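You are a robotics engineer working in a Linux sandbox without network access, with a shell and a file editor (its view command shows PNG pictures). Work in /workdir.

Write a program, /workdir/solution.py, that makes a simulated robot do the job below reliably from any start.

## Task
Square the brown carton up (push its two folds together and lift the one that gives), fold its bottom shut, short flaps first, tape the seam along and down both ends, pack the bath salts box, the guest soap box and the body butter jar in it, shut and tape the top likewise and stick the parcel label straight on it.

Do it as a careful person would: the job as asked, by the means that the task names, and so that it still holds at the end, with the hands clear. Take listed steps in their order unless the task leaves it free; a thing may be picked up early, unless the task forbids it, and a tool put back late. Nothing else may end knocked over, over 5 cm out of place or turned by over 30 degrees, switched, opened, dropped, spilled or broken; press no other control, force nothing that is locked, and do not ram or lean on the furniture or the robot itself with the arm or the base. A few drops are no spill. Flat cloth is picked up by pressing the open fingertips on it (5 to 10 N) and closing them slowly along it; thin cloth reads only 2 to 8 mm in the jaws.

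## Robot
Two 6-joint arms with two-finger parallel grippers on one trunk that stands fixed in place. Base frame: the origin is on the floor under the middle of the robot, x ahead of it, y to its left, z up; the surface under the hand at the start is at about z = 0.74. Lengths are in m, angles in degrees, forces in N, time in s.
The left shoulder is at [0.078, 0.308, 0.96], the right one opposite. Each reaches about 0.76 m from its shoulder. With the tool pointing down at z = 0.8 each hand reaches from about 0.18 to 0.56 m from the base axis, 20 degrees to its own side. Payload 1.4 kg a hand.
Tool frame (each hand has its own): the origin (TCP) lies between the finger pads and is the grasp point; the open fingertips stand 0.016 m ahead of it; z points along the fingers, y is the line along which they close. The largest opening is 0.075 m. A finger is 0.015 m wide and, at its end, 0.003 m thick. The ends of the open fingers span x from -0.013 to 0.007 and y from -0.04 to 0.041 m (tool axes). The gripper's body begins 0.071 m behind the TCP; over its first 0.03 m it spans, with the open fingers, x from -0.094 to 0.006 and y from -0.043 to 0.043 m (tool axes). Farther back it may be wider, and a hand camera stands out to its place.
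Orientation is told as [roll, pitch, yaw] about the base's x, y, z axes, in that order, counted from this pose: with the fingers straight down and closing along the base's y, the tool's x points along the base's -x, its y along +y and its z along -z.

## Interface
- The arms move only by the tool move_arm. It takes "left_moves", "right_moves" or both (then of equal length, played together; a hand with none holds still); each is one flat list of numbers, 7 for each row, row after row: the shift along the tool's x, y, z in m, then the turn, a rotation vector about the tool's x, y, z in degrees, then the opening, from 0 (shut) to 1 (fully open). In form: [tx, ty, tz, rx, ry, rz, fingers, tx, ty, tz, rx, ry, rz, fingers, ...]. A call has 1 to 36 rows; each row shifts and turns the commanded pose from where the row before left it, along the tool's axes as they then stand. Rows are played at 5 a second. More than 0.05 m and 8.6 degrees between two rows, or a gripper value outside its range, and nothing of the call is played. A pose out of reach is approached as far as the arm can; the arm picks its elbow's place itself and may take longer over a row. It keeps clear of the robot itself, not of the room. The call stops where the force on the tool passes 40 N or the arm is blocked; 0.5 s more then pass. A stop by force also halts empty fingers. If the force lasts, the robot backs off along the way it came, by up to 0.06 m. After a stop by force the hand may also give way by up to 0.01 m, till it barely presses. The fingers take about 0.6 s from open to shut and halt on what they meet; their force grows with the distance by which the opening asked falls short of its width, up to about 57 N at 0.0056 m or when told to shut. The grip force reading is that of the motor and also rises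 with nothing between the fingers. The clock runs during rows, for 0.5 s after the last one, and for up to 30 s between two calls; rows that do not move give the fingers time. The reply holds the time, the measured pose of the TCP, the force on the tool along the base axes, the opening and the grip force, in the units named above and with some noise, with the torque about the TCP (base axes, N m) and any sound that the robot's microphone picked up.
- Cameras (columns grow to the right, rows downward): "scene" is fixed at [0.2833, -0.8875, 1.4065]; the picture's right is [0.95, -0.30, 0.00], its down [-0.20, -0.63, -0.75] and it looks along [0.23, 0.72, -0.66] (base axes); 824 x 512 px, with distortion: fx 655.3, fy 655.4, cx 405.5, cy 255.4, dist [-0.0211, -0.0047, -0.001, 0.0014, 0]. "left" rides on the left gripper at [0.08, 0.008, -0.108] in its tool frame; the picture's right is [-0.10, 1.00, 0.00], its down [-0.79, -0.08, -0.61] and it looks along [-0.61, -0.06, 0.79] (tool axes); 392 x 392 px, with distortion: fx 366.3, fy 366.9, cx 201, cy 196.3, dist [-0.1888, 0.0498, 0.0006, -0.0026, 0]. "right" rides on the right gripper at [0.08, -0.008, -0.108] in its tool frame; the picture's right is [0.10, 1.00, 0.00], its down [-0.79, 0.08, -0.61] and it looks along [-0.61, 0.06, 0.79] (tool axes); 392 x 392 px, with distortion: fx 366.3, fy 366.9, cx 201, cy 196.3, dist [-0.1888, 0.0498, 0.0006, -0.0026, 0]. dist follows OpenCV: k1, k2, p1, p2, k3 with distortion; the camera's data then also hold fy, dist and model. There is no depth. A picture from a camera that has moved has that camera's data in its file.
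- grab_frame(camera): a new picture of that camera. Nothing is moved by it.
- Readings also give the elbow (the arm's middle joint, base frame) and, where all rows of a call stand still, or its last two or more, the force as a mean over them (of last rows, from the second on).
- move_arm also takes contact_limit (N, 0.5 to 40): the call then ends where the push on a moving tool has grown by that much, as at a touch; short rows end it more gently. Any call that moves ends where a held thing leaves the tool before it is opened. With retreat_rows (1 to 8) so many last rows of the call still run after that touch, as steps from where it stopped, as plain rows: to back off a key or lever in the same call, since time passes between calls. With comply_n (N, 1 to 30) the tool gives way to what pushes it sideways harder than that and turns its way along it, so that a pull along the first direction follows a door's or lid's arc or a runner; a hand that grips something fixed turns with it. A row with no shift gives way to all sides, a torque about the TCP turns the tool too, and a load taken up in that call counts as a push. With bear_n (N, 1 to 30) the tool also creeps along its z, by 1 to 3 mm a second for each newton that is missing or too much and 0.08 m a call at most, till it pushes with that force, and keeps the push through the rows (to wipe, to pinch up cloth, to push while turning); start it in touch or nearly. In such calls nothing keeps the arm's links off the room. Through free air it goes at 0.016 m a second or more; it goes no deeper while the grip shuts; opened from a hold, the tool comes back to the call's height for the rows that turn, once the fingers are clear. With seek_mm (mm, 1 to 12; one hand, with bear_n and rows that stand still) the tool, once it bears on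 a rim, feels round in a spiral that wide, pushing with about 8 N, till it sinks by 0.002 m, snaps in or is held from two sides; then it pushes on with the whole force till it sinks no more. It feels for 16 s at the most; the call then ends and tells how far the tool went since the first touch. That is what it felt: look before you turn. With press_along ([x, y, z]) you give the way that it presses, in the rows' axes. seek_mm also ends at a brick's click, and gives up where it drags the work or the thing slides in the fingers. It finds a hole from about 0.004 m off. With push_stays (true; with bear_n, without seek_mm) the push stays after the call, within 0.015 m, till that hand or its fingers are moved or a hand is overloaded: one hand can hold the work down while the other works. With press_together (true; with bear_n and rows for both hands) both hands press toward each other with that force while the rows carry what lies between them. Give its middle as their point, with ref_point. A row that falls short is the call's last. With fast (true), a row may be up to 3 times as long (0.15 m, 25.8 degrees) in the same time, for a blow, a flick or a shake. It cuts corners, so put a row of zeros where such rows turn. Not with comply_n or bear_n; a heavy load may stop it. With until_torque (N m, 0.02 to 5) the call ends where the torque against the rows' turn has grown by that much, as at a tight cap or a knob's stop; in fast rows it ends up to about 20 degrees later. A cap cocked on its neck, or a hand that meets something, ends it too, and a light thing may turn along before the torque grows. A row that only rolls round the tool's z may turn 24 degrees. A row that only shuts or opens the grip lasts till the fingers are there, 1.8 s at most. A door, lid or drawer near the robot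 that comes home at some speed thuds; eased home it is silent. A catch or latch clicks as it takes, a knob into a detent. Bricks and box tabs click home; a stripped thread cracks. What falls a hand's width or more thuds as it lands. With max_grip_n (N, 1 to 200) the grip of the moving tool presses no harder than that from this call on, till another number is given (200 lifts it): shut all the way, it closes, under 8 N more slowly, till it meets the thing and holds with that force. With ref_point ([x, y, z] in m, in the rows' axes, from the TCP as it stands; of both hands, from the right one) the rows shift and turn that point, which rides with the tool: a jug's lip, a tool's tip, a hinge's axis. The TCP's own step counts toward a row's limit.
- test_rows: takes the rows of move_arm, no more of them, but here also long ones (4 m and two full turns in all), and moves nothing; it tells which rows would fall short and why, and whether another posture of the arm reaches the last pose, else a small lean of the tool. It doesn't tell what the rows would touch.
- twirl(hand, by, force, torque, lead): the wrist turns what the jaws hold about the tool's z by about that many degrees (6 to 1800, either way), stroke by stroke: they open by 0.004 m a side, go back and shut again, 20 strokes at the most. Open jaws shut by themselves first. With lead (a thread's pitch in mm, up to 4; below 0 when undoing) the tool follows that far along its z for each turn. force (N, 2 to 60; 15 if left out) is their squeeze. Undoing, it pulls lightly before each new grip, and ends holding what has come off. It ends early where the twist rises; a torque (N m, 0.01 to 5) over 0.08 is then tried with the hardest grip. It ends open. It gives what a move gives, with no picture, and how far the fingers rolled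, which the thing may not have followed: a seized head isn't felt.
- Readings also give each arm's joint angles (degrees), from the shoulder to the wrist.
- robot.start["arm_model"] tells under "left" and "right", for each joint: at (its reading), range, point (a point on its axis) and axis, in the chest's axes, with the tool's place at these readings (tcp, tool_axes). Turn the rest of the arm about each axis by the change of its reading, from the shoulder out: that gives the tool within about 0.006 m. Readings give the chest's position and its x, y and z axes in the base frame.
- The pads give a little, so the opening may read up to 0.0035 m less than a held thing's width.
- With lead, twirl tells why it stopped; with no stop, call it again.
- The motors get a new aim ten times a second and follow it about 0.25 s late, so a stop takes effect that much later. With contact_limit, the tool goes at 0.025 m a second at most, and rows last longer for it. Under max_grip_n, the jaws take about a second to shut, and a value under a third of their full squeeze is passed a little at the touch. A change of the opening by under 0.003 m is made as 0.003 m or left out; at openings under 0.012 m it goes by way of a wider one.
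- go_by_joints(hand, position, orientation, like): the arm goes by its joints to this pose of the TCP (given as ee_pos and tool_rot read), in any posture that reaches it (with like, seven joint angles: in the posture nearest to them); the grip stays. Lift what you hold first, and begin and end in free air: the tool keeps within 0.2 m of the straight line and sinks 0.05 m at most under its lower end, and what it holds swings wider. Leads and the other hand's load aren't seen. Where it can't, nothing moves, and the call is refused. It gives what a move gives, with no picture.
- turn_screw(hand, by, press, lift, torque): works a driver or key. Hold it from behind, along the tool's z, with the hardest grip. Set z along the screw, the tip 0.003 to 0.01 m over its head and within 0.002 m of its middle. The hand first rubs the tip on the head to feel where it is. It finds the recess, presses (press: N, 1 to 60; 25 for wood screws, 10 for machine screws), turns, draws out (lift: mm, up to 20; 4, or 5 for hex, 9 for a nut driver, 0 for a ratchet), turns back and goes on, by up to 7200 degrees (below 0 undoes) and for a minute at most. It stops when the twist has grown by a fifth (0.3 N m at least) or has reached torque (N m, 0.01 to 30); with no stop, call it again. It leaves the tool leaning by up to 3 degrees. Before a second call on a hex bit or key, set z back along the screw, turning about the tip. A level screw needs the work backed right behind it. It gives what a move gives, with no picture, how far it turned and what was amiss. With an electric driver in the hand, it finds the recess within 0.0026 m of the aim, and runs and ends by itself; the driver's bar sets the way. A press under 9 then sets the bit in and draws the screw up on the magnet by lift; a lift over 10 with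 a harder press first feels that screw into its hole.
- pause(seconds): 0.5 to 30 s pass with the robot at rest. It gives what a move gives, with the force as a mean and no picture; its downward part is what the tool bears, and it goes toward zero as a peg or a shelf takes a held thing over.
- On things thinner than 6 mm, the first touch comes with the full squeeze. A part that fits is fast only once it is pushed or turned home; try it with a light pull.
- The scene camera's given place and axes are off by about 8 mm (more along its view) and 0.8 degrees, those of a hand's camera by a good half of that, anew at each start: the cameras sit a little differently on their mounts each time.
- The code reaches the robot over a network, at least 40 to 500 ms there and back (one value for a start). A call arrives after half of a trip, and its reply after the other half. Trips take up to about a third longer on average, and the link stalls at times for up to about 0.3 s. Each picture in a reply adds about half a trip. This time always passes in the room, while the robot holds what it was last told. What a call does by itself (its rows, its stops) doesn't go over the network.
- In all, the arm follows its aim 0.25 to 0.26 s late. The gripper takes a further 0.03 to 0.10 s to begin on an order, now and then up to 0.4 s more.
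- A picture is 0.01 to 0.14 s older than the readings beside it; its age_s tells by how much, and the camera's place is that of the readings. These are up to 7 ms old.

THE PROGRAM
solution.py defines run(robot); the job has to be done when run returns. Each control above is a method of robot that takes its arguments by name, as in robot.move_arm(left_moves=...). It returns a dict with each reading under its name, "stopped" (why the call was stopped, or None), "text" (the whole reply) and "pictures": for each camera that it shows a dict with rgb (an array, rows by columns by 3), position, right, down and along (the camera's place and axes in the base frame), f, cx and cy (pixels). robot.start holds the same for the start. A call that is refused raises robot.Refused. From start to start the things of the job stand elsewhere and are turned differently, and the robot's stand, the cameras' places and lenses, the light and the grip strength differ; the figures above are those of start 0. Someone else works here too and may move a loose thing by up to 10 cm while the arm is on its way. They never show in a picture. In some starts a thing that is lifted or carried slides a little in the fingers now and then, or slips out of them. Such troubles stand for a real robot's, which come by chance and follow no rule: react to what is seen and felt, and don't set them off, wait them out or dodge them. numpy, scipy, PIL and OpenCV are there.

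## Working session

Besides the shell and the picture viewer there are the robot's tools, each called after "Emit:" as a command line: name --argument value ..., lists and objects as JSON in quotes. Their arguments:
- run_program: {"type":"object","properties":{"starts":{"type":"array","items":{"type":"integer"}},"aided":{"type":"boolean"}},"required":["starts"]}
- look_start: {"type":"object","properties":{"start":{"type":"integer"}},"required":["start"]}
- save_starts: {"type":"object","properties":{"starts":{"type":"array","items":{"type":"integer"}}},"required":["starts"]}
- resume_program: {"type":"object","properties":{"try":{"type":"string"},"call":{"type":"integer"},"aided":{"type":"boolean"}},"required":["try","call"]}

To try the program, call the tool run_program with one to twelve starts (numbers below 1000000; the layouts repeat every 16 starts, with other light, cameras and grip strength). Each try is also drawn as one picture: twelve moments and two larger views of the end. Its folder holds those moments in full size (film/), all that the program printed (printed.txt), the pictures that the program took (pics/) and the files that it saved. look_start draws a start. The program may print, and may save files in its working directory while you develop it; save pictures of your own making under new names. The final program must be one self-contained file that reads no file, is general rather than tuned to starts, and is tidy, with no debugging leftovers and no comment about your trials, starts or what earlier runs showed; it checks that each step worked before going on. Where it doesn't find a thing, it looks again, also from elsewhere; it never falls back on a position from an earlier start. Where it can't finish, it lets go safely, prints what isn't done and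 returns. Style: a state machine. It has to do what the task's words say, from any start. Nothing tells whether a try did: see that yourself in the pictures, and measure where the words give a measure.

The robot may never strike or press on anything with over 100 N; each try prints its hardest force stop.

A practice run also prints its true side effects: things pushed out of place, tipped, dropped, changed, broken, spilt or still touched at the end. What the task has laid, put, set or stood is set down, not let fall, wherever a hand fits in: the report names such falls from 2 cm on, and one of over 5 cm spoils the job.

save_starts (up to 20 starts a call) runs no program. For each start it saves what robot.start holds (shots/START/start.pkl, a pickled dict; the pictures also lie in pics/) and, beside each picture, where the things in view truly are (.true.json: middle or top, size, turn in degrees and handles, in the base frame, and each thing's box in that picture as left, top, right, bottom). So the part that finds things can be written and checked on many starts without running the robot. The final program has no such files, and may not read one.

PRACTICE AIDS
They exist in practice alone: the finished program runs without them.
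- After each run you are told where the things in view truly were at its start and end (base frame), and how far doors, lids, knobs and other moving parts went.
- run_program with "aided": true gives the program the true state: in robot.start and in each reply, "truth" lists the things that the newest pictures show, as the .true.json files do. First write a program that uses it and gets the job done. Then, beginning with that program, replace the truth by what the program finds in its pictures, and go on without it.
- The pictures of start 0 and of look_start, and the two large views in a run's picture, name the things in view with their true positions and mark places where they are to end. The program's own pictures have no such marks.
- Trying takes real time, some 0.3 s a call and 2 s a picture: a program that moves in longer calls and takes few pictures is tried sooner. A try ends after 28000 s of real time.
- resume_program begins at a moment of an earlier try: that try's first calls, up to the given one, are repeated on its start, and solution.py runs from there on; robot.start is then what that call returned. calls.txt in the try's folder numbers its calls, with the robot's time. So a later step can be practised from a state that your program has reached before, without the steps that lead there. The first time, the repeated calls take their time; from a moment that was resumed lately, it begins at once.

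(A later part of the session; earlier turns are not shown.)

Emit:
run_program --starts '[0,2,3,4,10,13]' --aided true

```text
start 0: the program ran to its end; ended at 438 s after 216 calls; force stops 0; side effects: none; picture: runs/101_start0/film.png
truly, at the start (base frame, m): brown carton middle [0.499, -0.241, 0.742], turned -100.0 degrees; bath salts box middle [0.547, 0.049, 0.763], turned -89.0 degrees; brown carton inside top [0.455, -0.234, 0.828], turned -100.0 degrees; guest soap box middle [0.452, 0.089, 0.759], turned -89.0 degrees; body butter jar middle [0.454, -0.008, 0.764], turned -89.0 degrees; parcel label middle [0.674, 0.067, 0.815], turned -96.0 degrees; brown carton front bottom flap middle [0.406, -0.225, 0.742], turned to 0.0 degrees (shut 90.0, open 0.0); brown carton left bottom flap middle [0.417, -0.191, 0.749], turned to 0.0 degrees (shut 90.0, open 0.0); brown carton back bottom flap middle [0.376, -0.392, 0.752], turned to 0.0 degrees (shut 90.0, open 0.0); brown carton left wall middle [0.505, -0.207, 0.749], turned to 2.0 degrees (shut 90.0, open 0.0); brown carton right bottom flap middle [0.374, -0.427, 0.745], turned to -0.0 degrees (shut 90.0, open 0.0); brown carton back wall middle [0.469, -0.409, 0.752], turned to 178.0 degrees (shut 90.0, open 0.0); brown carton right wall middle [0.462, -0.443, 0.745], turned to 2.0 degrees (shut 90.0, open 0.0); brown carton left top flap middle [0.594, -0.223, 0.749], turned to 0.0 degrees (shut 90.0, open 0.0); brown carton front top flap middle [0.591, -0.258, 0.742], turned to 0.0 degrees (shut 90.0, open 0.0); brown carton back top flap middle [0.561, -0.425, 0.752], turned to 0.0 degrees (shut 90.0, open 0.0)
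truly, at the end (base frame, m): brown carton middle [0.518, -0.383, 0.876], turned -73.0 degrees; bath salts box middle [0.547, 0.049, 0.763], turned -89.0 degrees; parcel label middle [0.674, 0.067, 0.815], turned -96.0 degrees; brown carton left bottom flap middle [0.564, -0.242, 0.966], turned to 1.5 degrees (shut 90.0, open 0.0); brown carton front bottom flap middle [0.518, -0.383, 0.97], turned to 0.1 degrees (shut 90.0, open 0.0); brown carton left wall middle [0.564, -0.241, 0.876], turned to 90.0 degrees (shut 90.0, open 0.0); brown carton back bottom flap middle [0.682, -0.331, 0.97], turned to 1.4 degrees (shut 90.0, open 0.0); brown carton left top flap middle [0.564, -0.241, 0.787], turned to 0.0 degrees (shut 90.0, open 0.0); brown carton back wall middle [0.683, -0.331, 0.876], turned to 90.0 degrees (shut 90.0, open 0.0); brown carton front top flap middle [0.518, -0.383, 0.783], turned to 1.2 degrees (shut 90.0, open 0.0); brown carton right bottom flap middle [0.637, -0.474, 0.966], turned to -0.9 degrees (shut 90.0, open 0.0); brown carton right wall middle [0.637, -0.473, 0.876], turned to 90.0 degrees (shut 90.0, open 0.0); brown carton back top flap middle [0.683, -0.331, 0.783], turned to 0.7 degrees (shut 90.0, open 0.0); brown carton right top flap middle [0.637, -0.474, 0.787], turned to -0.0 degrees (shut 90.0, open 0.0); carton leaflet middle [0.809, -0.264, 0.873], turned -84.0 degrees; toiletries tray middle [0.497, 0.048, 0.745], turned -89.0 degrees
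truly, parts that move: brown carton front bottom flap turns from 90 (shut) to 0 (open) degrees: 0 at the start, 0 to 0.1 on the way, 0.1 at the end; brown carton left bottom flap turns from 90 (shut) to 0 (open) degrees: 0 at the start, 0 to 2.1 on the way, 1.5 at the end; brown carton back bottom flap turns from 90 (shut) to 0 (open) degrees: 0 at the start, -16.5 to 9.4 on the way, 1.4 at the end; brown carton left wall turns from 90 (shut) to 0 (open) degrees: 2 at the start, 2 to 135 on the way, 90 at the end; brown carton right bottom flap turns from 90 (shut) to 0 (open) degrees: -0 at the start, -0.9 to -0 on the way, -0.9 at the end; brown carton back wall turns from 90 (shut) to 0 (open) degrees: 178 at the start, 45 to 178 on the way, 90 at the end; brown carton right wall turns from 90 (shut) to 0 (open) degrees: 2 at the start, 2 to 135 on the way, 90 at the end; brown carton left top flap turns from 90 (shut) to 0 (open) degrees: 0 at the start, 0 to 0 on the way, 0 at the end
shift: the long flap is not between the fingers
shift: the long flap is not between the fingers
shift: the long flap is not between the fingers
shift: the long flap is not between the fingers
shift: the long flap is not between the fingers

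start 2: the program ran to its end; ended at 1382 s after 693 calls; force stops 0; side effects: none; picture: runs/101_start2/film.png
truly, at the start (base frame, m): brown carton middle [0.509, -0.158, 0.742], turned -108.0 degrees; bath salts box middle [0.54, 0.1, 0.763], turned -90.0 degrees; brown carton inside top [0.467, -0.144, 0.828], turned -108.0 degrees; guest soap box middle [0.445, 0.142, 0.759], turned -90.0 degrees; body butter jar middle [0.445, 0.045, 0.764], turned -90.0 degrees; parcel label middle [0.655, 0.108, 0.815], turned -97.0 degrees; brown carton front bottom flap middle [0.42, -0.129, 0.742], turned to 0.0 degrees (shut 90.0, open 0.0); brown carton left bottom flap middle [0.434, -0.097, 0.749], turned to 0.0 degrees (shut 90.0, open 0.0); brown carton back bottom flap middle [0.368, -0.291, 0.752], turned to 0.0 degrees (shut 90.0, open 0.0); brown carton left wall middle [0.52, -0.124, 0.749], turned to 2.0 degrees (shut 90.0, open 0.0); brown carton back wall middle [0.458, -0.319, 0.752], turned to 178.0 degrees (shut 90.0, open 0.0); brown carton left top flap middle [0.606, -0.151, 0.749], turned to 0.0 degrees (shut 90.0, open 0.0); toiletries tray middle [0.49, 0.1, 0.745], turned -90.0 degrees; brown carton front top flap middle [0.599, -0.186, 0.742], turned to 0.0 degrees (shut 90.0, open 0.0); brown carton back top flap middle [0.547, -0.348, 0.752], turned to 0.0 degrees (shut 90.0, open 0.0)
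truly, at the end (base frame, m): brown carton middle [0.579, -0.206, 0.876], turned 89.0 degrees; bath salts box middle [0.541, 0.103, 0.763], turned -91.0 degrees; brown carton inside top [0.492, -0.204, 0.921], turned 89.0 degrees; guest soap box middle [0.446, 0.146, 0.759], turned -91.0 degrees; body butter jar middle [0.445, 0.049, 0.764], turned -91.0 degrees; parcel label middle [0.655, 0.108, 0.815], turned -97.0 degrees; brown carton left bottom flap middle [0.491, -0.282, 0.923], turned to 90.0 degrees (shut 90.0, open 0.0); brown carton back bottom flap middle [0.449, -0.202, 0.927], turned to 90.3 degrees (shut 90.0, open 0.0); brown carton left wall middle [0.489, -0.325, 0.876], turned to 89.8 degrees (shut 90.0, open 0.0); brown carton back wall middle [0.405, -0.201, 0.876], turned to 90.2 degrees (shut 90.0, open 0.0); brown carton front bottom flap middle [0.536, -0.205, 0.927], turned to 90.2 degrees (shut 90.0, open 0.0); brown carton right bottom flap middle [0.494, -0.125, 0.923], turned to 90.0 degrees (shut 90.0, open 0.0); brown carton left top flap middle [0.489, -0.325, 0.787], turned to 0.0 degrees (shut 90.0, open 0.0); brown carton back top flap middle [0.405, -0.201, 0.783], turned to -0.5 degrees (shut 90.0, open 0.0); brown carton right wall middle [0.495, -0.082, 0.876], turned to 89.8 degrees (shut 90.0, open 0.0); blue tape gun middle [0.45, -0.601, 0.769], turned 21.0 degrees
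truly, parts that move: brown carton front bottom flap turns from 90 (shut) to 0 (open) degrees: 0 at the start, -1.6 to 90.3 on the way, 90.2 at the end; brown carton left bottom flap turns from 90 (shut) to 0 (open) degrees: 0 at the start, 0 to 99.9 on the way, 90 at the end; brown carton back bottom flap turns from 90 (shut) to 0 (open) degrees: 0 at the start, -11.1 to 90.3 on the way, 90.3 at the end; brown carton left wall turns from 90 (shut) to 0 (open) degrees: 2 at the start, 2 to 135 on the way, 89.8 at the end; brown carton back wall turns from 90 (shut) to 0 (open) degrees: 178 at the start, 45 to 178 on the way, 90.2 at the end; brown carton left top flap turns from 90 (shut) to 0 (open) degrees: 0 at the start, 0 to 0 on the way, 0 at the end; brown carton front top flap turns from 90 (shut) to 0 (open) degrees: 0 at the start, -2.9 to 5.1 on the way, 0.8 at the end; brown carton back top flap turns from 90 (shut) to 0 (open) degrees: 0 at the start, -1.6 to 6.7 on the way, -0.5 at the end
survey: the tray was not found
survey: the pictures do not agree with each other

start 3: the program ran to its end; ended at 399 s after 218 calls; force stops 0; side effects: pc carton left bottom is still touched; picture: runs/101_start3/film.png
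truly, at the start (base frame, m): brown carton middle [0.46, -0.155, 0.742], turned -90.0 degrees; bath salts box middle [0.473, 0.073, 0.763], turned -156.0 degrees; brown carton inside top [0.415, -0.155, 0.828], turned -90.0 degrees; guest soap box middle [0.473, 0.177, 0.759], turned -156.0 degrees; body butter jar middle [0.384, 0.138, 0.764], turned -156.0 degrees; parcel label middle [0.634, 0.07, 0.815], turned -90.0 degrees; brown carton front bottom flap middle [0.366, -0.155, 0.742], turned to 0.0 degrees (shut 90.0, open 0.0); brown carton left bottom flap middle [0.37, -0.12, 0.749], turned to 0.0 degrees (shut 90.0, open 0.0); brown carton left wall middle [0.46, -0.12, 0.749], turned to 2.0 degrees (shut 90.0, open 0.0); brown carton back bottom flap middle [0.366, -0.325, 0.752], turned to 0.0 degrees (shut 90.0, open 0.0); brown carton back wall middle [0.46, -0.325, 0.752], turned to 178.0 degrees (shut 90.0, open 0.0); brown carton left top flap middle [0.55, -0.12, 0.749], turned to 0.0 degrees (shut 90.0, open 0.0); brown carton front top flap middle [0.554, -0.155, 0.742], turned to 0.0 degrees (shut 90.0, open 0.0); brown carton back top flap middle [0.554, -0.325, 0.752], turned to 0.0 degrees (shut 90.0, open 0.0); toiletries tray middle [0.453, 0.119, 0.745], turned -156.0 degrees; carton leaflet middle [0.77, -0.24, 0.873], turned -90.0 degrees
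truly, at the end (base frame, m): brown carton middle [0.411, -0.301, 0.876], turned -72.0 degrees; bath salts box middle [0.473, 0.073, 0.763], turned -156.0 degrees; guest soap box middle [0.473, 0.177, 0.759], turned -156.0 degrees; body butter jar middle [0.384, 0.138, 0.764], turned -156.0 degrees; parcel label middle [0.634, 0.07, 0.815], turned -90.0 degrees; brown carton left bottom flap middle [0.459, -0.167, 0.966], turned to 1.5 degrees (shut 90.0, open 0.0); brown carton front bottom flap middle [0.411, -0.301, 0.97], turned to 0.2 degrees (shut 90.0, open 0.0); brown carton left wall middle [0.459, -0.166, 0.876], turned to 84.8 degrees (shut 90.0, open 0.0); brown carton right bottom flap middle [0.533, -0.398, 0.966], turned to -0.0 degrees (shut 90.0, open 0.0); brown carton left top flap middle [0.459, -0.166, 0.787], turned to 0.0 degrees (shut 90.0, open 0.0); brown carton right wall middle [0.533, -0.398, 0.876], turned to 84.8 degrees (shut 90.0, open 0.0); brown carton back bottom flap middle [0.58, -0.263, 0.97], turned to 1.2 degrees (shut 90.0, open 0.0); brown carton front top flap middle [0.412, -0.301, 0.783], turned to 0.9 degrees (shut 90.0, open 0.0); brown carton back wall middle [0.58, -0.262, 0.876], turned to 95.2 degrees (shut 90.0, open 0.0); brown carton right top flap middle [0.533, -0.398, 0.787], turned to -0.0 degrees (shut 90.0, open 0.0); brown carton back top flap middle [0.58, -0.263, 0.783], turned to 0.6 degrees (shut 90.0, open 0.0)
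truly, parts that move: brown carton front bottom flap turns from 90 (shut) to 0 (open) degrees: 0 at the start, 0 to 0.2 on the way, 0.2 at the end; brown carton left bottom flap turns from 90 (shut) to 0 (open) degrees: 0 at the start, 0 to 1.8 on the way, 1.5 at the end; brown carton left wall turns from 90 (shut) to 0 (open) degrees: 2 at the start, 2 to 135 on the way, 84.8 at the end; brown carton back bottom flap turns from 90 (shut) to 0 (open) degrees: 0 at the start, -10.3 to 3.8 on the way, 1.2 at the end; brown carton back wall turns from 90 (shut) to 0 (open) degrees: 178 at the start, 45 to 178 on the way, 95.2 at the end; brown carton left top flap turns from 90 (shut) to 0 (open) degrees: 0 at the start, 0 to 0 on the way, 0 at the end; brown carton front top flap turns from 90 (shut) to 0 (open) degrees: 0 at the start, 0 to 10 on the way, 0.9 at the end; brown carton back top flap turns from 90 (shut) to 0 (open) degrees: 0 at the start, 0 to 0.6 on the way, 0.6 at the end
shift: the long flap is not between the fingers
shift: the long flap is not between the fingers
shift: the long flap is not between the fingers
shift: the long flap is not between the fingers
shift: the long flap is not between the fingers

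start 4: the program ran to its end; ended at 397 s after 209 calls; force stops 2, the hardest at 40 N; side effects: pc carton left bottom is still touched; picture: runs/101_start4/film.png
truly, at the start (base frame, m): brown carton middle [0.441, -0.114, 0.742], turned -81.0 degrees; bath salts box middle [0.49, 0.15, 0.763], turned -90.0 degrees; brown carton inside top [0.397, -0.121, 0.828], turned -81.0 degrees; guest soap box middle [0.395, 0.192, 0.759], turned -90.0 degrees; body butter jar middle [0.395, 0.095, 0.764], turned -90.0 degrees; parcel label middle [0.612, 0.14, 0.815], turned -99.0 degrees; brown carton front bottom flap middle [0.348, -0.129, 0.742], turned to 0.0 degrees (shut 90.0, open 0.0); brown carton left bottom flap middle [0.346, -0.094, 0.749], turned to 0.0 degrees (shut 90.0, open 0.0); brown carton back bottom flap middle [0.376, -0.297, 0.752], turned to 0.0 degrees (shut 90.0, open 0.0); brown carton left wall middle [0.435, -0.079, 0.749], turned to 2.0 degrees (shut 90.0, open 0.0); brown carton back wall middle [0.468, -0.281, 0.752], turned to 178.0 degrees (shut 90.0, open 0.0); brown carton front top flap middle [0.533, -0.098, 0.742], turned to 0.0 degrees (shut 90.0, open 0.0); brown carton left top flap middle [0.524, -0.064, 0.749], turned to 0.0 degrees (shut 90.0, open 0.0); brown carton back top flap middle [0.561, -0.266, 0.752], turned to 0.0 degrees (shut 90.0, open 0.0); blue tape gun middle [0.459, -0.489, 0.769], turned -1.0 degrees; toiletries tray middle [0.44, 0.15, 0.745], turned -90.0 degrees
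truly, at the end (base frame, m): brown carton middle [0.33, -0.171, 0.876], turned -89.0 degrees; bath salts box middle [0.489, 0.154, 0.763], turned -89.0 degrees; brown carton inside top [0.416, -0.17, 0.921], turned -89.0 degrees; guest soap box middle [0.393, 0.195, 0.759], turned -89.0 degrees; body butter jar middle [0.395, 0.098, 0.764], turned -89.0 degrees; parcel label middle [0.612, 0.14, 0.815], turned -99.0 degrees; brown carton left bottom flap middle [0.415, -0.051, 0.966], turned to 1.5 degrees (shut 90.0, open 0.0); brown carton right bottom flap middle [0.418, -0.294, 0.966], turned to 0.4 degrees (shut 90.0, open 0.0); brown carton front bottom flap middle [0.33, -0.171, 0.97], turned to 0.6 degrees (shut 90.0, open 0.0); brown carton left wall middle [0.415, -0.05, 0.876], turned to 88.4 degrees (shut 90.0, open 0.0); brown carton right wall middle [0.418, -0.294, 0.876], turned to 88.4 degrees (shut 90.0, open 0.0); brown carton left top flap middle [0.415, -0.051, 0.787], turned to 1.2 degrees (shut 90.0, open 0.0); brown carton back bottom flap middle [0.502, -0.173, 0.97], turned to 1.4 degrees (shut 90.0, open 0.0); brown carton back wall middle [0.503, -0.173, 0.876], turned to 91.6 degrees (shut 90.0, open 0.0); brown carton right top flap middle [0.418, -0.294, 0.787], turned to -0.1 degrees (shut 90.0, open 0.0); brown carton front top flap middle [0.331, -0.171, 0.783], turned to 1.4 degrees (shut 90.0, open 0.0)
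truly, parts that move: brown carton front bottom flap turns from 90 (shut) to 0 (open) degrees: 0 at the start, 0 to 0.6 on the way, 0.6 at the end; brown carton left bottom flap turns from 90 (shut) to 0 (open) degrees: 0 at the start, 0 to 1.8 on the way, 1.5 at the end; brown carton back bottom flap turns from 90 (shut) to 0 (open) degrees: 0 at the start, -9.4 to 1.5 on the way, 1.4 at the end; brown carton left wall turns from 90 (shut) to 0 (open) degrees: 2 at the start, 2 to 135 on the way, 88.4 at the end; brown carton back wall turns from 90 (shut) to 0 (open) degrees: 178 at the start, 45 to 178 on the way, 91.6 at the end; brown carton front top flap turns from 90 (shut) to 0 (open) degrees: 0 at the start, 0 to 8.6 on the way, 1.4 at the end; brown carton left top flap turns from 90 (shut) to 0 (open) degrees: 0 at the start, 0 to 1.7 on the way, 1.2 at the end; brown carton back top flap turns from 90 (shut) to 0 (open) degrees: 0 at the start, -2.1 to 0.1 on the way, -0.6 at the end
square: stopped in row 18 (left hand): the force on the tool passed its limit at 40 N (the reading
stand: stopped in row 13 (right hand): the force on the tool passed its limit at 40 N (the readin
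shift: the long flap is not between the fingers
shift: the long flap is not between the fingers
shift: the long flap is not between the fingers

start 10: the program ran to its end; ended at 461 s after 228 calls; force stops 1, the hardest at 40 N; side effects: none; picture: runs/101_start10/film.png
truly, at the start (base frame, m): brown carton middle [0.408, -0.124, 0.742], turned -81.0 degrees; bath salts box middle [0.49, 0.15, 0.763], turned -90.0 degrees; brown carton inside top [0.364, -0.131, 0.829], turned -81.0 degrees; guest soap box middle [0.395, 0.192, 0.759], turned -90.0 degrees; body butter jar middle [0.395, 0.095, 0.764], turned -90.0 degrees; parcel label middle [0.63, 0.137, 0.815], turned -90.0 degrees; brown carton left bottom flap middle [0.314, -0.104, 0.749], turned to 0.1 degrees (shut 90.0, open 0.0); brown carton front bottom flap middle [0.316, -0.139, 0.742], turned to -0.0 degrees (shut 90.0, open 0.0); brown carton left wall middle [0.403, -0.089, 0.749], turned to 2.0 degrees (shut 90.0, open 0.0); brown carton back bottom flap middle [0.343, -0.307, 0.752], turned to 0.1 degrees (shut 90.0, open 0.0); brown carton left top flap middle [0.491, -0.075, 0.749], turned to 0.1 degrees (shut 90.0, open 0.0); brown carton front top flap middle [0.501, -0.109, 0.742], turned to -0.0 degrees (shut 90.0, open 0.0); brown carton back wall middle [0.436, -0.292, 0.752], turned to 178.0 degrees (shut 90.0, open 0.0); brown carton right bottom flap middle [0.353, -0.341, 0.745], turned to -0.1 degrees (shut 90.0, open 0.0); toiletries tray middle [0.44, 0.15, 0.745], turned -90.0 degrees; brown carton right wall middle [0.442, -0.327, 0.745], turned to 2.0 degrees (shut 90.0, open 0.0)
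truly, at the end (base frame, m): brown carton middle [0.322, -0.206, 0.876], turned -87.0 degrees; bath salts box middle [0.49, 0.15, 0.763], turned -90.0 degrees; guest soap box middle [0.395, 0.192, 0.759], turned -90.0 degrees; body butter jar middle [0.395, 0.095, 0.764], turned -90.0 degrees; parcel label middle [0.63, 0.137, 0.815], turned -90.0 degrees; brown carton left bottom flap middle [0.403, -0.081, 0.966], turned to 1.5 degrees (shut 90.0, open 0.0); brown carton right bottom flap middle [0.414, -0.323, 0.966], turned to 1.3 degrees (shut 90.0, open 0.0); brown carton left wall middle [0.403, -0.08, 0.876], turned to 89.9 degrees (shut 90.0, open 0.0); brown carton front bottom flap middle [0.322, -0.206, 0.97], turned to 0.2 degrees (shut 90.0, open 0.0); brown carton right wall middle [0.415, -0.324, 0.876], turned to 89.9 degrees (shut 90.0, open 0.0); brown carton back bottom flap middle [0.502, -0.198, 0.97], turned to -8.6 degrees (shut 90.0, open 0.0); brown carton front top flap middle [0.322, -0.206, 0.783], turned to 0.7 degrees (shut 90.0, open 0.0); brown carton back wall middle [0.495, -0.198, 0.876], turned to 90.1 degrees (shut 90.0, open 0.0); brown carton right top flap middle [0.414, -0.324, 0.787], turned to -0.0 degrees (shut 90.0, open 0.0); brown carton back top flap middle [0.495, -0.198, 0.783], turned to 0.2 degrees (shut 90.0, open 0.0); blue tape gun middle [0.494, -0.562, 0.769], turned 27.0 degrees
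truly, parts that move: brown carton left bottom flap turns from 90 (shut) to 0 (open) degrees: 0.1 at the start, 0.1 to 1.7 on the way, 1.5 at the end; brown carton front bottom flap turns from 90 (shut) to 0 (open) degrees: -0 at the start, -0 to 0.2 on the way, 0.2 at the end; brown carton left wall turns from 90 (shut) to 0 (open) degrees: 2 at the start, 2 to 135 on the way, 89.9 at the end; brown carton back bottom flap turns from 90 (shut) to 0 (open) degrees: 0.1 at the start, -23.9 to 0.1 on the way, -8.6 at the end; brown carton left top flap turns from 90 (shut) to 0 (open) degrees: 0.1 at the start, 0.1 to 0.3 on the way, 0.3 at the end; brown carton front top flap turns from 90 (shut) to 0 (open) degrees: -0 at the start, -0 to 5.3 on the way, 0.7 at the end; brown carton back wall turns from 90 (shut) to 0 (open) degrees: 178 at the start, 45 to 178 on the way, 90.1 at the end; brown carton right bottom flap turns from 90 (shut) to 0 (open) degrees: -0.1 at the start, -0.1 to 1.3 on the way, 1.3 at the end
square: stopped in row 17 (left hand): the force on the tool passed its limit at 40 N (the reading
shift: the long flap is not between the fingers
shift: the long flap is not between the fingers
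shift: the long flap is not between the fingers
shift: the long flap is not between the fingers

start 13: the program ran to its end; ended at 1541 s after 679 calls; force stops 0; side effects: none; picture: runs/101_start13/film.png
truly, at the start (base frame, m): brown carton middle [0.538, -0.282, 0.742], turned -82.0 degrees; bath salts box middle [0.559, -0.007, 0.763], turned -87.0 degrees; brown carton inside top [0.494, -0.288, 0.828], turned -82.0 degrees; guest soap box middle [0.462, 0.031, 0.759], turned -87.0 degrees; body butter jar middle [0.466, -0.066, 0.764], turned -87.0 degrees; parcel label middle [0.676, -0.039, 0.815], turned -87.0 degrees; brown carton left bottom flap middle [0.444, -0.259, 0.749], turned to 0.0 degrees (shut 90.0, open 0.0); brown carton front bottom flap middle [0.445, -0.295, 0.742], turned to 0.0 degrees (shut 90.0, open 0.0); brown carton left wall middle [0.533, -0.247, 0.749], turned to 2.0 degrees (shut 90.0, open 0.0); brown carton back bottom flap middle [0.469, -0.463, 0.752], turned to 0.0 degrees (shut 90.0, open 0.0); brown carton right bottom flap middle [0.477, -0.497, 0.745], turned to -0.0 degrees (shut 90.0, open 0.0); brown carton left top flap middle [0.622, -0.234, 0.749], turned to 0.0 degrees (shut 90.0, open 0.0); toiletries tray middle [0.509, -0.009, 0.745], turned -87.0 degrees; brown carton back wall middle [0.562, -0.45, 0.752], turned to 178.0 degrees (shut 90.0, open 0.0); brown carton front top flap middle [0.631, -0.269, 0.742], turned to 0.0 degrees (shut 90.0, open 0.0); brown carton right wall middle [0.567, -0.485, 0.745], turned to 2.0 degrees (shut 90.0, open 0.0)
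truly, at the end (base frame, m): brown carton middle [0.361, -0.286, 0.792], turned 89.0 degrees; bath salts box middle [0.453, -0.035, 0.763], turned -76.0 degrees; guest soap box middle [0.414, -0.248, 0.762], turned -92.0 degrees; parcel label middle [0.676, -0.039, 0.815], turned -87.0 degrees; toiletries tray middle [0.509, -0.009, 0.745], turned -87.0 degrees; brown carton right wall middle [0.451, -0.167, 0.792], turned to 90.4 degrees (shut 90.0, open 0.0); brown carton right top flap middle [0.451, -0.167, 0.882], turned to -0.1 degrees (shut 90.0, open 0.0); brown carton right bottom flap middle [0.449, -0.211, 0.745], turned to 89.7 degrees (shut 90.0, open 0.0); label feeder middle [0.702, -0.038, 0.777], turned -87.0 degrees; brown carton front bottom flap middle [0.404, -0.287, 0.742], turned to 90.0 degrees (shut 90.0, open 0.0); brown carton back bottom flap middle [0.491, -0.291, 0.742], turned to 90.0 degrees (shut 90.0, open 0.0); brown carton back wall middle [0.535, -0.292, 0.792], turned to 89.6 degrees (shut 90.0, open 0.0); brown carton front top flap middle [0.36, -0.286, 0.886], turned to -1.5 degrees (shut 90.0, open 0.0); brown carton back top flap middle [0.534, -0.292, 0.886], turned to 1.2 degrees (shut 90.0, open 0.0); brown carton left wall middle [0.445, -0.411, 0.792], turned to 90.4 degrees (shut 90.0, open 0.0); brown carton left top flap middle [0.445, -0.411, 0.882], turned to -0.0 degrees (shut 90.0, open 0.0)
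truly, parts that move: brown carton left bottom flap turns from 90 (shut) to 0 (open) degrees: 0 at the start, -0.1 to 103.7 on the way, 89.7 at the end; brown carton front bottom flap turns from 90 (shut) to 0 (open) degrees: 0 at the start, -1.5 to 90.3 on the way, 90 at the end; brown carton left wall turns from 90 (shut) to 0 (open) degrees: 2 at the start, 2 to 135 on the way, 90.4 at the end; brown carton back bottom flap turns from 90 (shut) to 0 (open) degrees: 0 at the start, -2.5 to 90.1 on the way, 90 at the end; brown carton right bottom flap turns from 90 (shut) to 0 (open) degrees: -0 at the start, -0 to 111.1 on the way, 89.7 at the end; brown carton left top flap turns from 90 (shut) to 0 (open) degrees: 0 at the start, 0 to 0 on the way, -0 at the end; brown carton back wall turns from 90 (shut) to 0 (open) degrees: 178 at the start, 45 to 178 on the way, 89.6 at the end; brown carton front top flap turns from 90 (shut) to 0 (open) degrees: 0 at the start, -1.5 to 3.2 on the way, -1.5 at the end
far_flap: the long flap is not between the fingers
far_flap: a pose was out of reach
judge: the carton was not found
pack: the salts has been moved
pack: the salts has been moved
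```

```bash
cd /workdir && seg(){ awk -v a="$2" -v b="$3" '$0~"^== "a{f=1;print;next} f&&$0~"^== "b{exit} f' runs/$1/log.txt | cut -c1-${W:-135}; }; declare -f seg > seg.sh; seg 101_start0 stand recover | grep -v '^DOUBT'; seg 101_start4 square judge | tail -7;  seg 101_start4 stand recover | tail -9
```

```text
== stand 107 t=223
grasp [ 0 24 -1] (48,38,30,22,30,40,48,58,65,72,80,80,80) 59
#108 L(368,378,1010)e(4,-4,1)f(0,0,-1)w75 lie(491,-291,-99,88)(0,0,0,0) t-0 z828 
#109 R(337,-289,948)e(-3,-3,-1)f(3,0,2)w52 lie(491,-291,-99,88)(0,0,0,0) t-0 z828 
#110 R(345,-300,933)e(-5,-3,-5)f(3,-3,0)w52 lie(491,-291,-99,88)(0,0,0,0) t-0 z828 
#112 R(351,-298,938)e(0,0,0)f(2,-3,1)w52 lie(491,-291,-99,88)(0,0,0,0) t-0 z828 
CONFIRM lie(492,-290,-98,88)(1,0,-2,1) 189 180 0.79 miss(1,1,1,0)
#116 R(377,-277,910)e(-3,5,2)f(0,-1,3)w52 lie(491,-291,-99,88)(0,0,0,0) t-0 z828 
#117 R(383,-279,914)e(2,4,6)f(-2,0,0)w23 lie(494,-291,-100,87)(0,0,-2,0) t0 z828 
#118 R(403,-285,941)e(2,2,2)f(-3,2,-1)w12 lie(495,-291,-100,86)(0,0,-6,0) t7 z837 
#119 R(416,-286,971)e(1,1,3)f(0,0,-1)w3 up(505,-295,-98,71)(-16,0,0,0) t11 z846 
#120 R(423,-281,988)e(-2,1,-4)f(5,-2,-1)w3 up(502,-289,-98,78)(-6,0,0,0) t17 z863 
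#121 R(431,-272,1017)e(1,3,5)f(-1,0,-3)w3 up(497,-275,-96,80)(-4,0,0,0) t24 z884 
#122 R(434,-261,1033)e(2,3,7)f(-4,1,-3)w3 up(478,-262,-95,83)(0,0,0,0) t34 z888 
#123 R(435,-248,1042)e(3,2,7)f(-3,0,-2)w3 up(466,-248,-93,84)(1,0,0,0) t39 z894 
#124 R(434,-230,1049)e(7,3,9)f(-3,0,-2)w3 legs(448,-230,-92,85)(0,0,0,0) t44 z895 
#125 R(525,-208,1036)e(27,5,19)f(-1,0,9)w3 legs(491,-215,-90,93)(0,0,0,0) t67 z894 
#126 R(577,-209,990)e(14,4,11)f(-7,1,1)w23 legs(522,-214,-88,92)(0,-1,9,0) t83 z883 
#127 R(578,-205,1054)e(1,4,-1)f(-1,0,-2)w41 legs(554,-214,-89,90)(0,-1,1,0) t90 z876 
== judge 127 t=270
#128 R(334,-216,1129)e(2,-1,-1)f(2,1,2)w75 legs(554,-214,-89,90)(0,-1,1,0) t90 z876 
#129 L(346,19,1178)e(0,0,-3)f(6,1,3)w75 legs(554,-214,-89,90)(0,-1,1,0) t90 z876 
CARTON legs(555,-215,-89,90)(1,0,0,0) 621 0.77 miss(1,-1,0,0)(1,1,-1,0)
== shift 133 t=277
#134 R(363,-379,1010)e(-1,2,1)f(-4,1,-3)w75 legs(554,-214,-89,90)(0,-1,1,0) t90 z876 
#135 L(463,-75,998)e(-3,1,0)f(-7,4,-1)w60 legs(554,-214,-89,90)(0,-1,1,0) t90 z876 
#137 L(466,-76,997)e(0,0,-1)f(3,0,2)w60 legs(554,-214,-89,90)(0,-1,1,0) t90 z876 
CONFIRM legs(556,-213,-89,90)(0,0,1,0) 269 244 0.88 miss(3,1,0,0)(0,0,0,0)
#141 L(465,-122,986)e(-2,2,1)f(-7,6,0)w60 legs(558,-243,-86,90)(0,-1,1,2) t90 z876 
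#142 L(466,-123,987)e(0,1,2)f(-7,4,0)w0 legs(558,-243,-86,90)(0,-1,1,2) t90 z876 
PRINT shift: the long flap is not between the fingers
#99 L(383,-1,744)e(-10,41,-18)f(3,3,4)w0 R(440,-303,903)e(12,-78,14)f(-1,-3,0)w0 lie(427,-116,-79,70)(0,0,0,0) t-0 z824 stopped in row 
PRINT square: stopped in row 18 (left hand): the force on the tool passed its limit at 40 N (the readings are from after the stop); the
== recover 100 t=173
#101 L(383,-1,744)e(0,0,0)f(3,3,4)w0 lie(427,-116,-79,70)(0,0,0,0) t-0 z824 
#102 L(370,15,897)e(2,-2,0)f(1,0,-2)w0 lie(415,-99,-80,17)(0,0,0,0) t-1 z769 
#103 R(441,-302,903)e(0,0,0)f(-1,-2,0)w0 lie(415,-99,-80,17)(0,0,0,0) t-1 z769 
#104 R(428,-282,1000)e(2,1,-5)f(1,0,-2)w0 lie(415,-99,-80,17)(0,0,0,0) t-1 z769 
#148 R(362,-175,972)e(0,3,5)f(2,-1,1)w7 up(443,-134,-79,82)(-7,0,0,1) t14 z852 stopped in row 3 (right hand): the held thing left the t
#149 R(369,-164,999)e(3,1,9)f(-1,-1,-3)w3 up(433,-129,-80,84)(-9,0,0,1) t21 z865 
#150 R(373,-155,1018)e(6,1,9)f(1,0,-2)w3 up(422,-124,-82,85)(-9,0,0,1) t29 z876 
#151 R(370,-148,1033)e(4,-1,8)f(-2,-1,-3)w3 up(404,-120,-84,86)(1,0,0,1) t35 z885 
#152 R(365,-141,1042)e(4,-1,7)f(-3,-1,-3)w3 up(387,-115,-86,86)(1,0,0,1) t40 z891 
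#153 R(361,-136,1047)e(7,0,7)f(-2,-1,-2)w3 legs(372,-110,-87,85)(0,0,0,0) t44 z894 
#154 R(435,-133,1037)e(16,2,20)f(0,0,24)w3 legs(398,-107,-91,88)(1,0,0,0) t64 z898 
#155 R(480,-134,1000)e(-8,1,20)f(6,0,7)w23 legs(398,-97,-98,89)(1,0,2,0) t90 z876 stopped in row 13 (right hand): F at 40 N 
PRINT stand: stopped in row 13 (right hand): the force on the tool passed its limit at 40 N (the readings are from after the stop); the
```

```bash
cd /workdir && ls && wc -l p/*.py && ls runs | tail -20
```

```text
__pycache__
b.sh
crop.py
dry.py
dry1.py
ed.py
exp
hl.sh
last.sh
lg.sh
lib0.py
lib1.py
mk.sh
mont.py
p
p_old1
pc.py
pics
runs
seg.sh
shots
solution.py
src
start0
tools.py
v
    74 p/a_geometry.py
   180 p/b_kinematics.py
   229 p/c_motion.py
   230 p/d_vision.py
   123 p/dev.py
   151 p/e_things.py
   199 p/f_eyes.py
   137 p/g_survey.py
   174 p/h_square.py
   133 p/i_flaps.py
   145 p/j_tape.py
   129 p/k_pack.py
   105 p/l_label.py
   185 p/z_job.py
  2194 total
088_start5
089_start5
090_start5
091_start5
092_start5
093_start5
094_start5
095_start5
096_start5
097_start5
098_start5
099_start5
100_start3
100_start9
101_start0
101_start10
101_start13
101_start2
101_start3
101_start4
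```

```bash
cd /workdir && cat p/a_geometry.py p/c_motion.py
```

```text
import collections
import contextlib
import math

import cv2
import numpy as np
from scipy.optimize import least_squares
from scipy.spatial.transform import Rotation

# ---------------------------------------------------------------- geometry

UP = np.array([0.0, 0.0, 1.0])
DOWN = np.diag([-1.0, 1.0, -1.0])
TABLE = 0.74


def sind(a):
    return math.sin(math.radians(a))


def cosd(a):
    return math.cos(math.radians(a))


def norm(v):
    return float(np.linalg.norm(v))


def unit(v):
    return np.asarray(v, float) / norm(v)


def cross(a, b):
    return np.array([a[1] * b[2] - a[2] * b[1], a[2] * b[0] - a[0] * b[2], a[0] * b[1] - a[1] * b[0]], float)


def heading(a):
    return np.array([cosd(a), sind(a), 0.0])


def bearing(v):
    return math.degrees(math.atan2(v[1], v[0]))


def wrap(a, period=360):
    return (a + period / 2) % period - period / 2


def rot(v):
    return cv2.Rodrigues(np.radians(np.asarray(v, float)))[0]


def rotvec(R):
    return np.degrees(Rotation.from_matrix(R).as_rotvec())


def aim(z, y=None, x=None):
    """Tool axes from the fingers' direction and either the closing line or the camera's side."""
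    z = unit(z)
    y = cross(z, x) if y is None else np.asarray(y, float)
    y = unit(y - z * (z @ y))
    return np.column_stack([cross(y, z), y, z])


class Box:
    def __init__(self, centre, axes, half):
        self.centre, self.half = np.asarray(centre, float), np.asarray(half, float)
        self.axes = rot(axes * UP) if np.isscalar(axes) else axes

    def distance(self, points):
        d = np.abs((points - self.centre) @ self.axes) - self.half
        return np.sqrt((np.maximum(d, 0) ** 2).sum(-1)) + np.minimum(d.max(-1), 0)


# ---------------------------------------------------------------- moving

PARKED = np.array([-15.0, 8, 85, 75, 90, 0])


class Trouble(Exception):
    """A step did not go as it should."""


class NoWay(Trouble):
    """An arm finds no way through free air."""


class Stopped(Trouble):
    """The robot ended a move by itself."""


class Slipped(Stopped):
    """What the fingers held has become thinner or is gone."""


def axes_from_reading(angles):
    return Rotation.from_euler('xyz', angles, degrees=True).as_matrix() @ DOWN


def raised(pose, height):
    return (pose[0] + height * UP, *pose[1:])


class Arm:
    def __init__(self, side, reply):
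        self.side, self.name = side, 'left' if side == LEFT else 'right'
        self.load, self.weight, self.idle, self.holds = np.zeros((0, 4)), 0.0, True, None
        self.errors, self.trim = np.zeros(ARM_ERRORS), np.zeros(6)
        self.read(reply)
        self.opening = min(self.width / 0.075, 1.0)
        self.restart()

    def read(self, reply):
        self.reading = np.array(reply[self.name + '_ee_pos']), axes_from_reading(reply[self.name + '_tool_rot'])
        self.force, self.torque = (np.array(reply[self.name + key]) for key in ('_wrist_force', '_torque'))
        self.width = reply[self.name + '_gripper_width']
        self.joints = inverse(self.side, *self.reading)
        self.p, self.R = calibrated(self.side, self.joints, self.errors)

    def restart(self):
        self.command, self.trim = self.reading, np.zeros(6)
        self.goal = (self.p, self.R, self.opening)

    def correct(self, errors):
        self.errors = errors
        self.p, self.R = calibrated(self.side, self.joints, errors)
        self.goal = (*calibrated(self.side, inverse(self.side, *self.command) - self.trim, errors), self.opening)

    def joints_for(self, p, R):
        """The joint readings at which the tool truly has this pose."""
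        R = R @ rot(-0.4 * self.errors[-3:])
        joints = inverse(self.side, p - R @ (0.005 * self.errors[-6:-3]), R)
        return joints - self.errors[:-6] @ bending(self.side, joints)

    def command_for(self, p, R):
        joints = self.joints_for(p, R) + self.trim
        if self.weight:
            joints = joints + give(self.side, joints, self.weight * UP, self.load[0, :3])
        places, axes, _ = forward(self.side, joints)
        return places[0], axes[0]

    def shape(self, opening=None):
        return np.vstack([hand_balls(self.opening if opening is None else opening), self.load])

    def balls(self, pose=None):
        p, R, opening = pose or (self.p, self.R, self.opening)
        return arm_balls(self.side, inverse(self.side, p, R), self.shape(opening))

    def tip(self, offset=TIP):
        return self.p + self.R @ offset

    def lacks(self, p, R, hand, boxes, other=None, gap=0.012):
        """By how much each joint and each part of the arm comes too near to its limit; 2 counts as a degree or 4 mm."""
        joints = inverse(self.side, p, R)
        room = clearance(self.side, joints, hand, boxes, other)
        return np.concatenate([2 * np.maximum(4 - slack(joints - 2 * self.errors[:6]), 0).ravel(),
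                               500 * np.maximum(gap - room, 0).ravel()])

    def margin(self, p, R, hand, boxes, other=None):
        """For many poses: the room round the arm, or less where a joint is near its limit."""
        p, R = np.broadcast_arrays(p[..., None], R)
        joints = inverse(self.side, p[..., 0].reshape(-1, 3), R.reshape(-1, 3, 3))
        room = 0.004 * (slack(joints - 2 * self.errors[:6]).min(1) - 1.5)
        fine = room > 0
        if fine.any():
            room[fine] = np.minimum(room[fine], clearance(self.side, joints[fine], hand, boxes, other).min(1))
        return np.where(fine, room, room - 0.05).reshape(R.shape[:-2])

    def can(self, p, R, opening, boxes):
        return self.margin(p, R, np.vstack([hand_balls(opening, tips=False), self.load]), boxes) > 0.01

    def backed(self, *shifts, boxes=(), opening=None):
        """Poses with the fingertips shifted from where they are, the hand leaning as far as its reach needs."""
        return self.fit([self.tip() + shift for shift in shifts], self.R, TIP, self.opening if opening is None else opening, boxes)

    def pressing(self, pose, force, at=TIP):
        """What to ask of the soft joints for the hand to have this pose while its point `at` pushes with this force."""
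        joints = inverse(self.side, *pose[:2])
        places, axes, _ = forward(self.side, joints + give(self.side, joints, force, at))
        return places[0], axes[0], pose[2]

    def fit(self, points, wishes, offset=TIP, opening=0.0, boxes=(), weight=1.0, other=None, gap=0.012):
        """Poses, in reach and clear, that have the hand's point `offset` at the points and are nearest to the wished axes."""
        hand, poses, turn = np.vstack([hand_balls(opening, tips=False), self.load]), [], np.zeros(3)
        for point, wish in zip(points, np.broadcast_to(wishes, (len(points), 3, 3))):
            def cost(x):
                R = wish @ rot(x)
                return np.concatenate([0.1 * x * weight, self.lacks(point - R @ offset, R, hand, boxes, other, gap)])

            turn = least_squares(cost, turn, x_scale=10, max_nfev=40, ftol=1e-3).x
            poses.append((point - wish @ rot(turn) @ offset, wish @ rot(turn), opening))
        return poses


class Hands:
    def __init__(self, robot):
        self.robot = robot
        self.left, self.right = Arm(LEFT, robot.start), Arm(RIGHT, robot.start)
        self.heard = ''

    def other(self, arm):
        return self.right if arm is self.left else self.left

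    def take(self, reply):
        for arm in (self.left, self.right):
            if arm.name + '_ee_pos' in reply:
                arm.read(reply)
        self.heard += ' '.join(line for line in reply['text'].split('\n') if 'heard' in line)
        return reply

    def wait(self, seconds):
        self.take(self.robot.pause(seconds=seconds))

    def move(self, left=None, right=None, step=0.04, turn=7.5, **options):
        """Straight lines through way points (place, axes, opening); None keeps a part, and both hands keep pace."""
        ways = {arm: way if isinstance(way, list) else [way]
                for arm, way in ((self.left, left), (self.right, right)) if way is not None}
        poses = {arm: [arm.goal] for arm in ways}
        for points in zip(*ways.values()):
            legs = []
            for arm, point in zip(ways, points):
                last = poses[arm][-1]
                p, R, opening = (old if new is None else new for old, new in zip(last, (*point, None, None)))
                legs.append((last, p - last[0], rotvec(last[1].T @ R), opening))
            count = max(1, *(math.ceil(max(norm(shift) / step, norm(spin) / turn)) for _, shift, spin, _ in legs))
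            for arm, (last, shift, spin, opening) in zip(ways, legs):
                poses[arm] += [(last[0] + shift * i / count, last[1] @ rot(spin * i / count), opening)
                               for i in range(1, count + 1)]
        for first in range(1, len(poses[arm]), 30):
            self.play({arm: poses[arm][first:first + 30] for arm in ways}, options)

    def play(self, poses, options):
        moves = {}
        for arm, rows in poses.items():
            moves[arm.name + '_moves'] = flat = []
            arm.idle = False
            for p, R, opening in rows:
                (p0, R0), (p1, R1) = arm.command, arm.command_for(p, R)
                shift, spin = R0.T @ (p1 - p0), rotvec(R0.T @ R1)
                shift, spin = shift / max(1, norm(shift) / 0.0495), spin / max(1, norm(spin) / 8.5)
                flat += [float(x) for x in (*shift, *spin, opening)]
                arm.command, arm.goal, arm.opening = (p0 + R0 @ shift, R0 @ rot(spin)), (p, R, opening), opening
        reply = self.take(self.robot.move_arm(**moves, **options))
        if reply['stopped'] or 'out of reach' in reply['text']:
            for arm in poses:
                arm.restart()
            if not reply['stopped']:
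                raise Trouble('a pose was out of reach')
            raise (Slipped if 'left the tool' in reply['stopped'] else Stopped)(reply['stopped'])

    def go(self, arm, way, **options):
        self.move(**{arm.name: way}, **options)

    def route(self, arm, pose, boxes):
        """Way points to the pose through free air."""
        p, R, opening = pose
        joints = inverse(arm.side, *arm.goal[:2])
        knots, hit = plan_route(arm.side, joints, inverse(arm.side, p, R), arm.shape(max(opening, arm.opening)), boxes,
                                self.other(arm).balls())
        if hit > 0.008:
            raise NoWay('no clear way for the ' + arm.name + ' arm')
        places, axes, _ = forward(arm.side, np.vstack([np.linspace(a, b, 40) for a, b in zip([joints, *knots], knots)]))
        way, last = [], 0
        for i in range(1, len(places) - 1):
            if norm(places[i + 1] - places[last]) > 0.04 or (axes[i + 1] * axes[last]).sum() < 1 + 2 * cosd(7.5):
                way.append((places[i], axes[i], opening))
                last = i
        return way + [pose]

    def travel(self, arm, way, boxes):
        """Through free air to the first pose of the way, and straight on to the others; an idle arm makes room."""
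        other, arm.trim = self.other(arm), np.zeros(6)
        if other.idle:
            self.park(other, boxes)
        self.go(arm, self.route(arm, way[0], boxes) + way[1:])

    def park(self, arm, boxes):
        places, axes, _ = forward(arm.side, PARKED)
        if norm(places[0] - arm.p) > 0.04:
            arm.trim = np.zeros(6)
            self.go(arm, self.route(arm, (places[0], axes[0], arm.opening), boxes))
        arm.idle = True

    def draw_back(self, arm, height):
        """Let go and get clear after a step that failed."""
        arm.restart()
        arm.load, arm.weight = arm.load[:0], 0.0
        opening = min(arm.width / 0.075 + 0.2 * (arm.width > 0.001), 1.0)
        back = 0.02 * UP - 0.04 * arm.R[:, 2]
        with contextlib.suppress(Trouble):
            self.go(arm, [(None, None, opening)] * 3, max_grip_n=200)
        with contextlib.suppress(Trouble):
            self.go(arm, arm.backed(back, back + np.clip(height - arm.p[2], 0.05, 0.17) * UP), step=0.02)
        arm.idle = True

    def settle(self, *arms):
        """Make up for what the soft joints stay behind their command."""
        self.wait(0.5)
        for arm in arms:
            arm.trim = arm.trim + np.clip(arm.joints_for(*arm.goal[:2]) - arm.joints, -4, 4)
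        self.move(**{arm.name: [arm.goal] * 2 for arm in arms})
```

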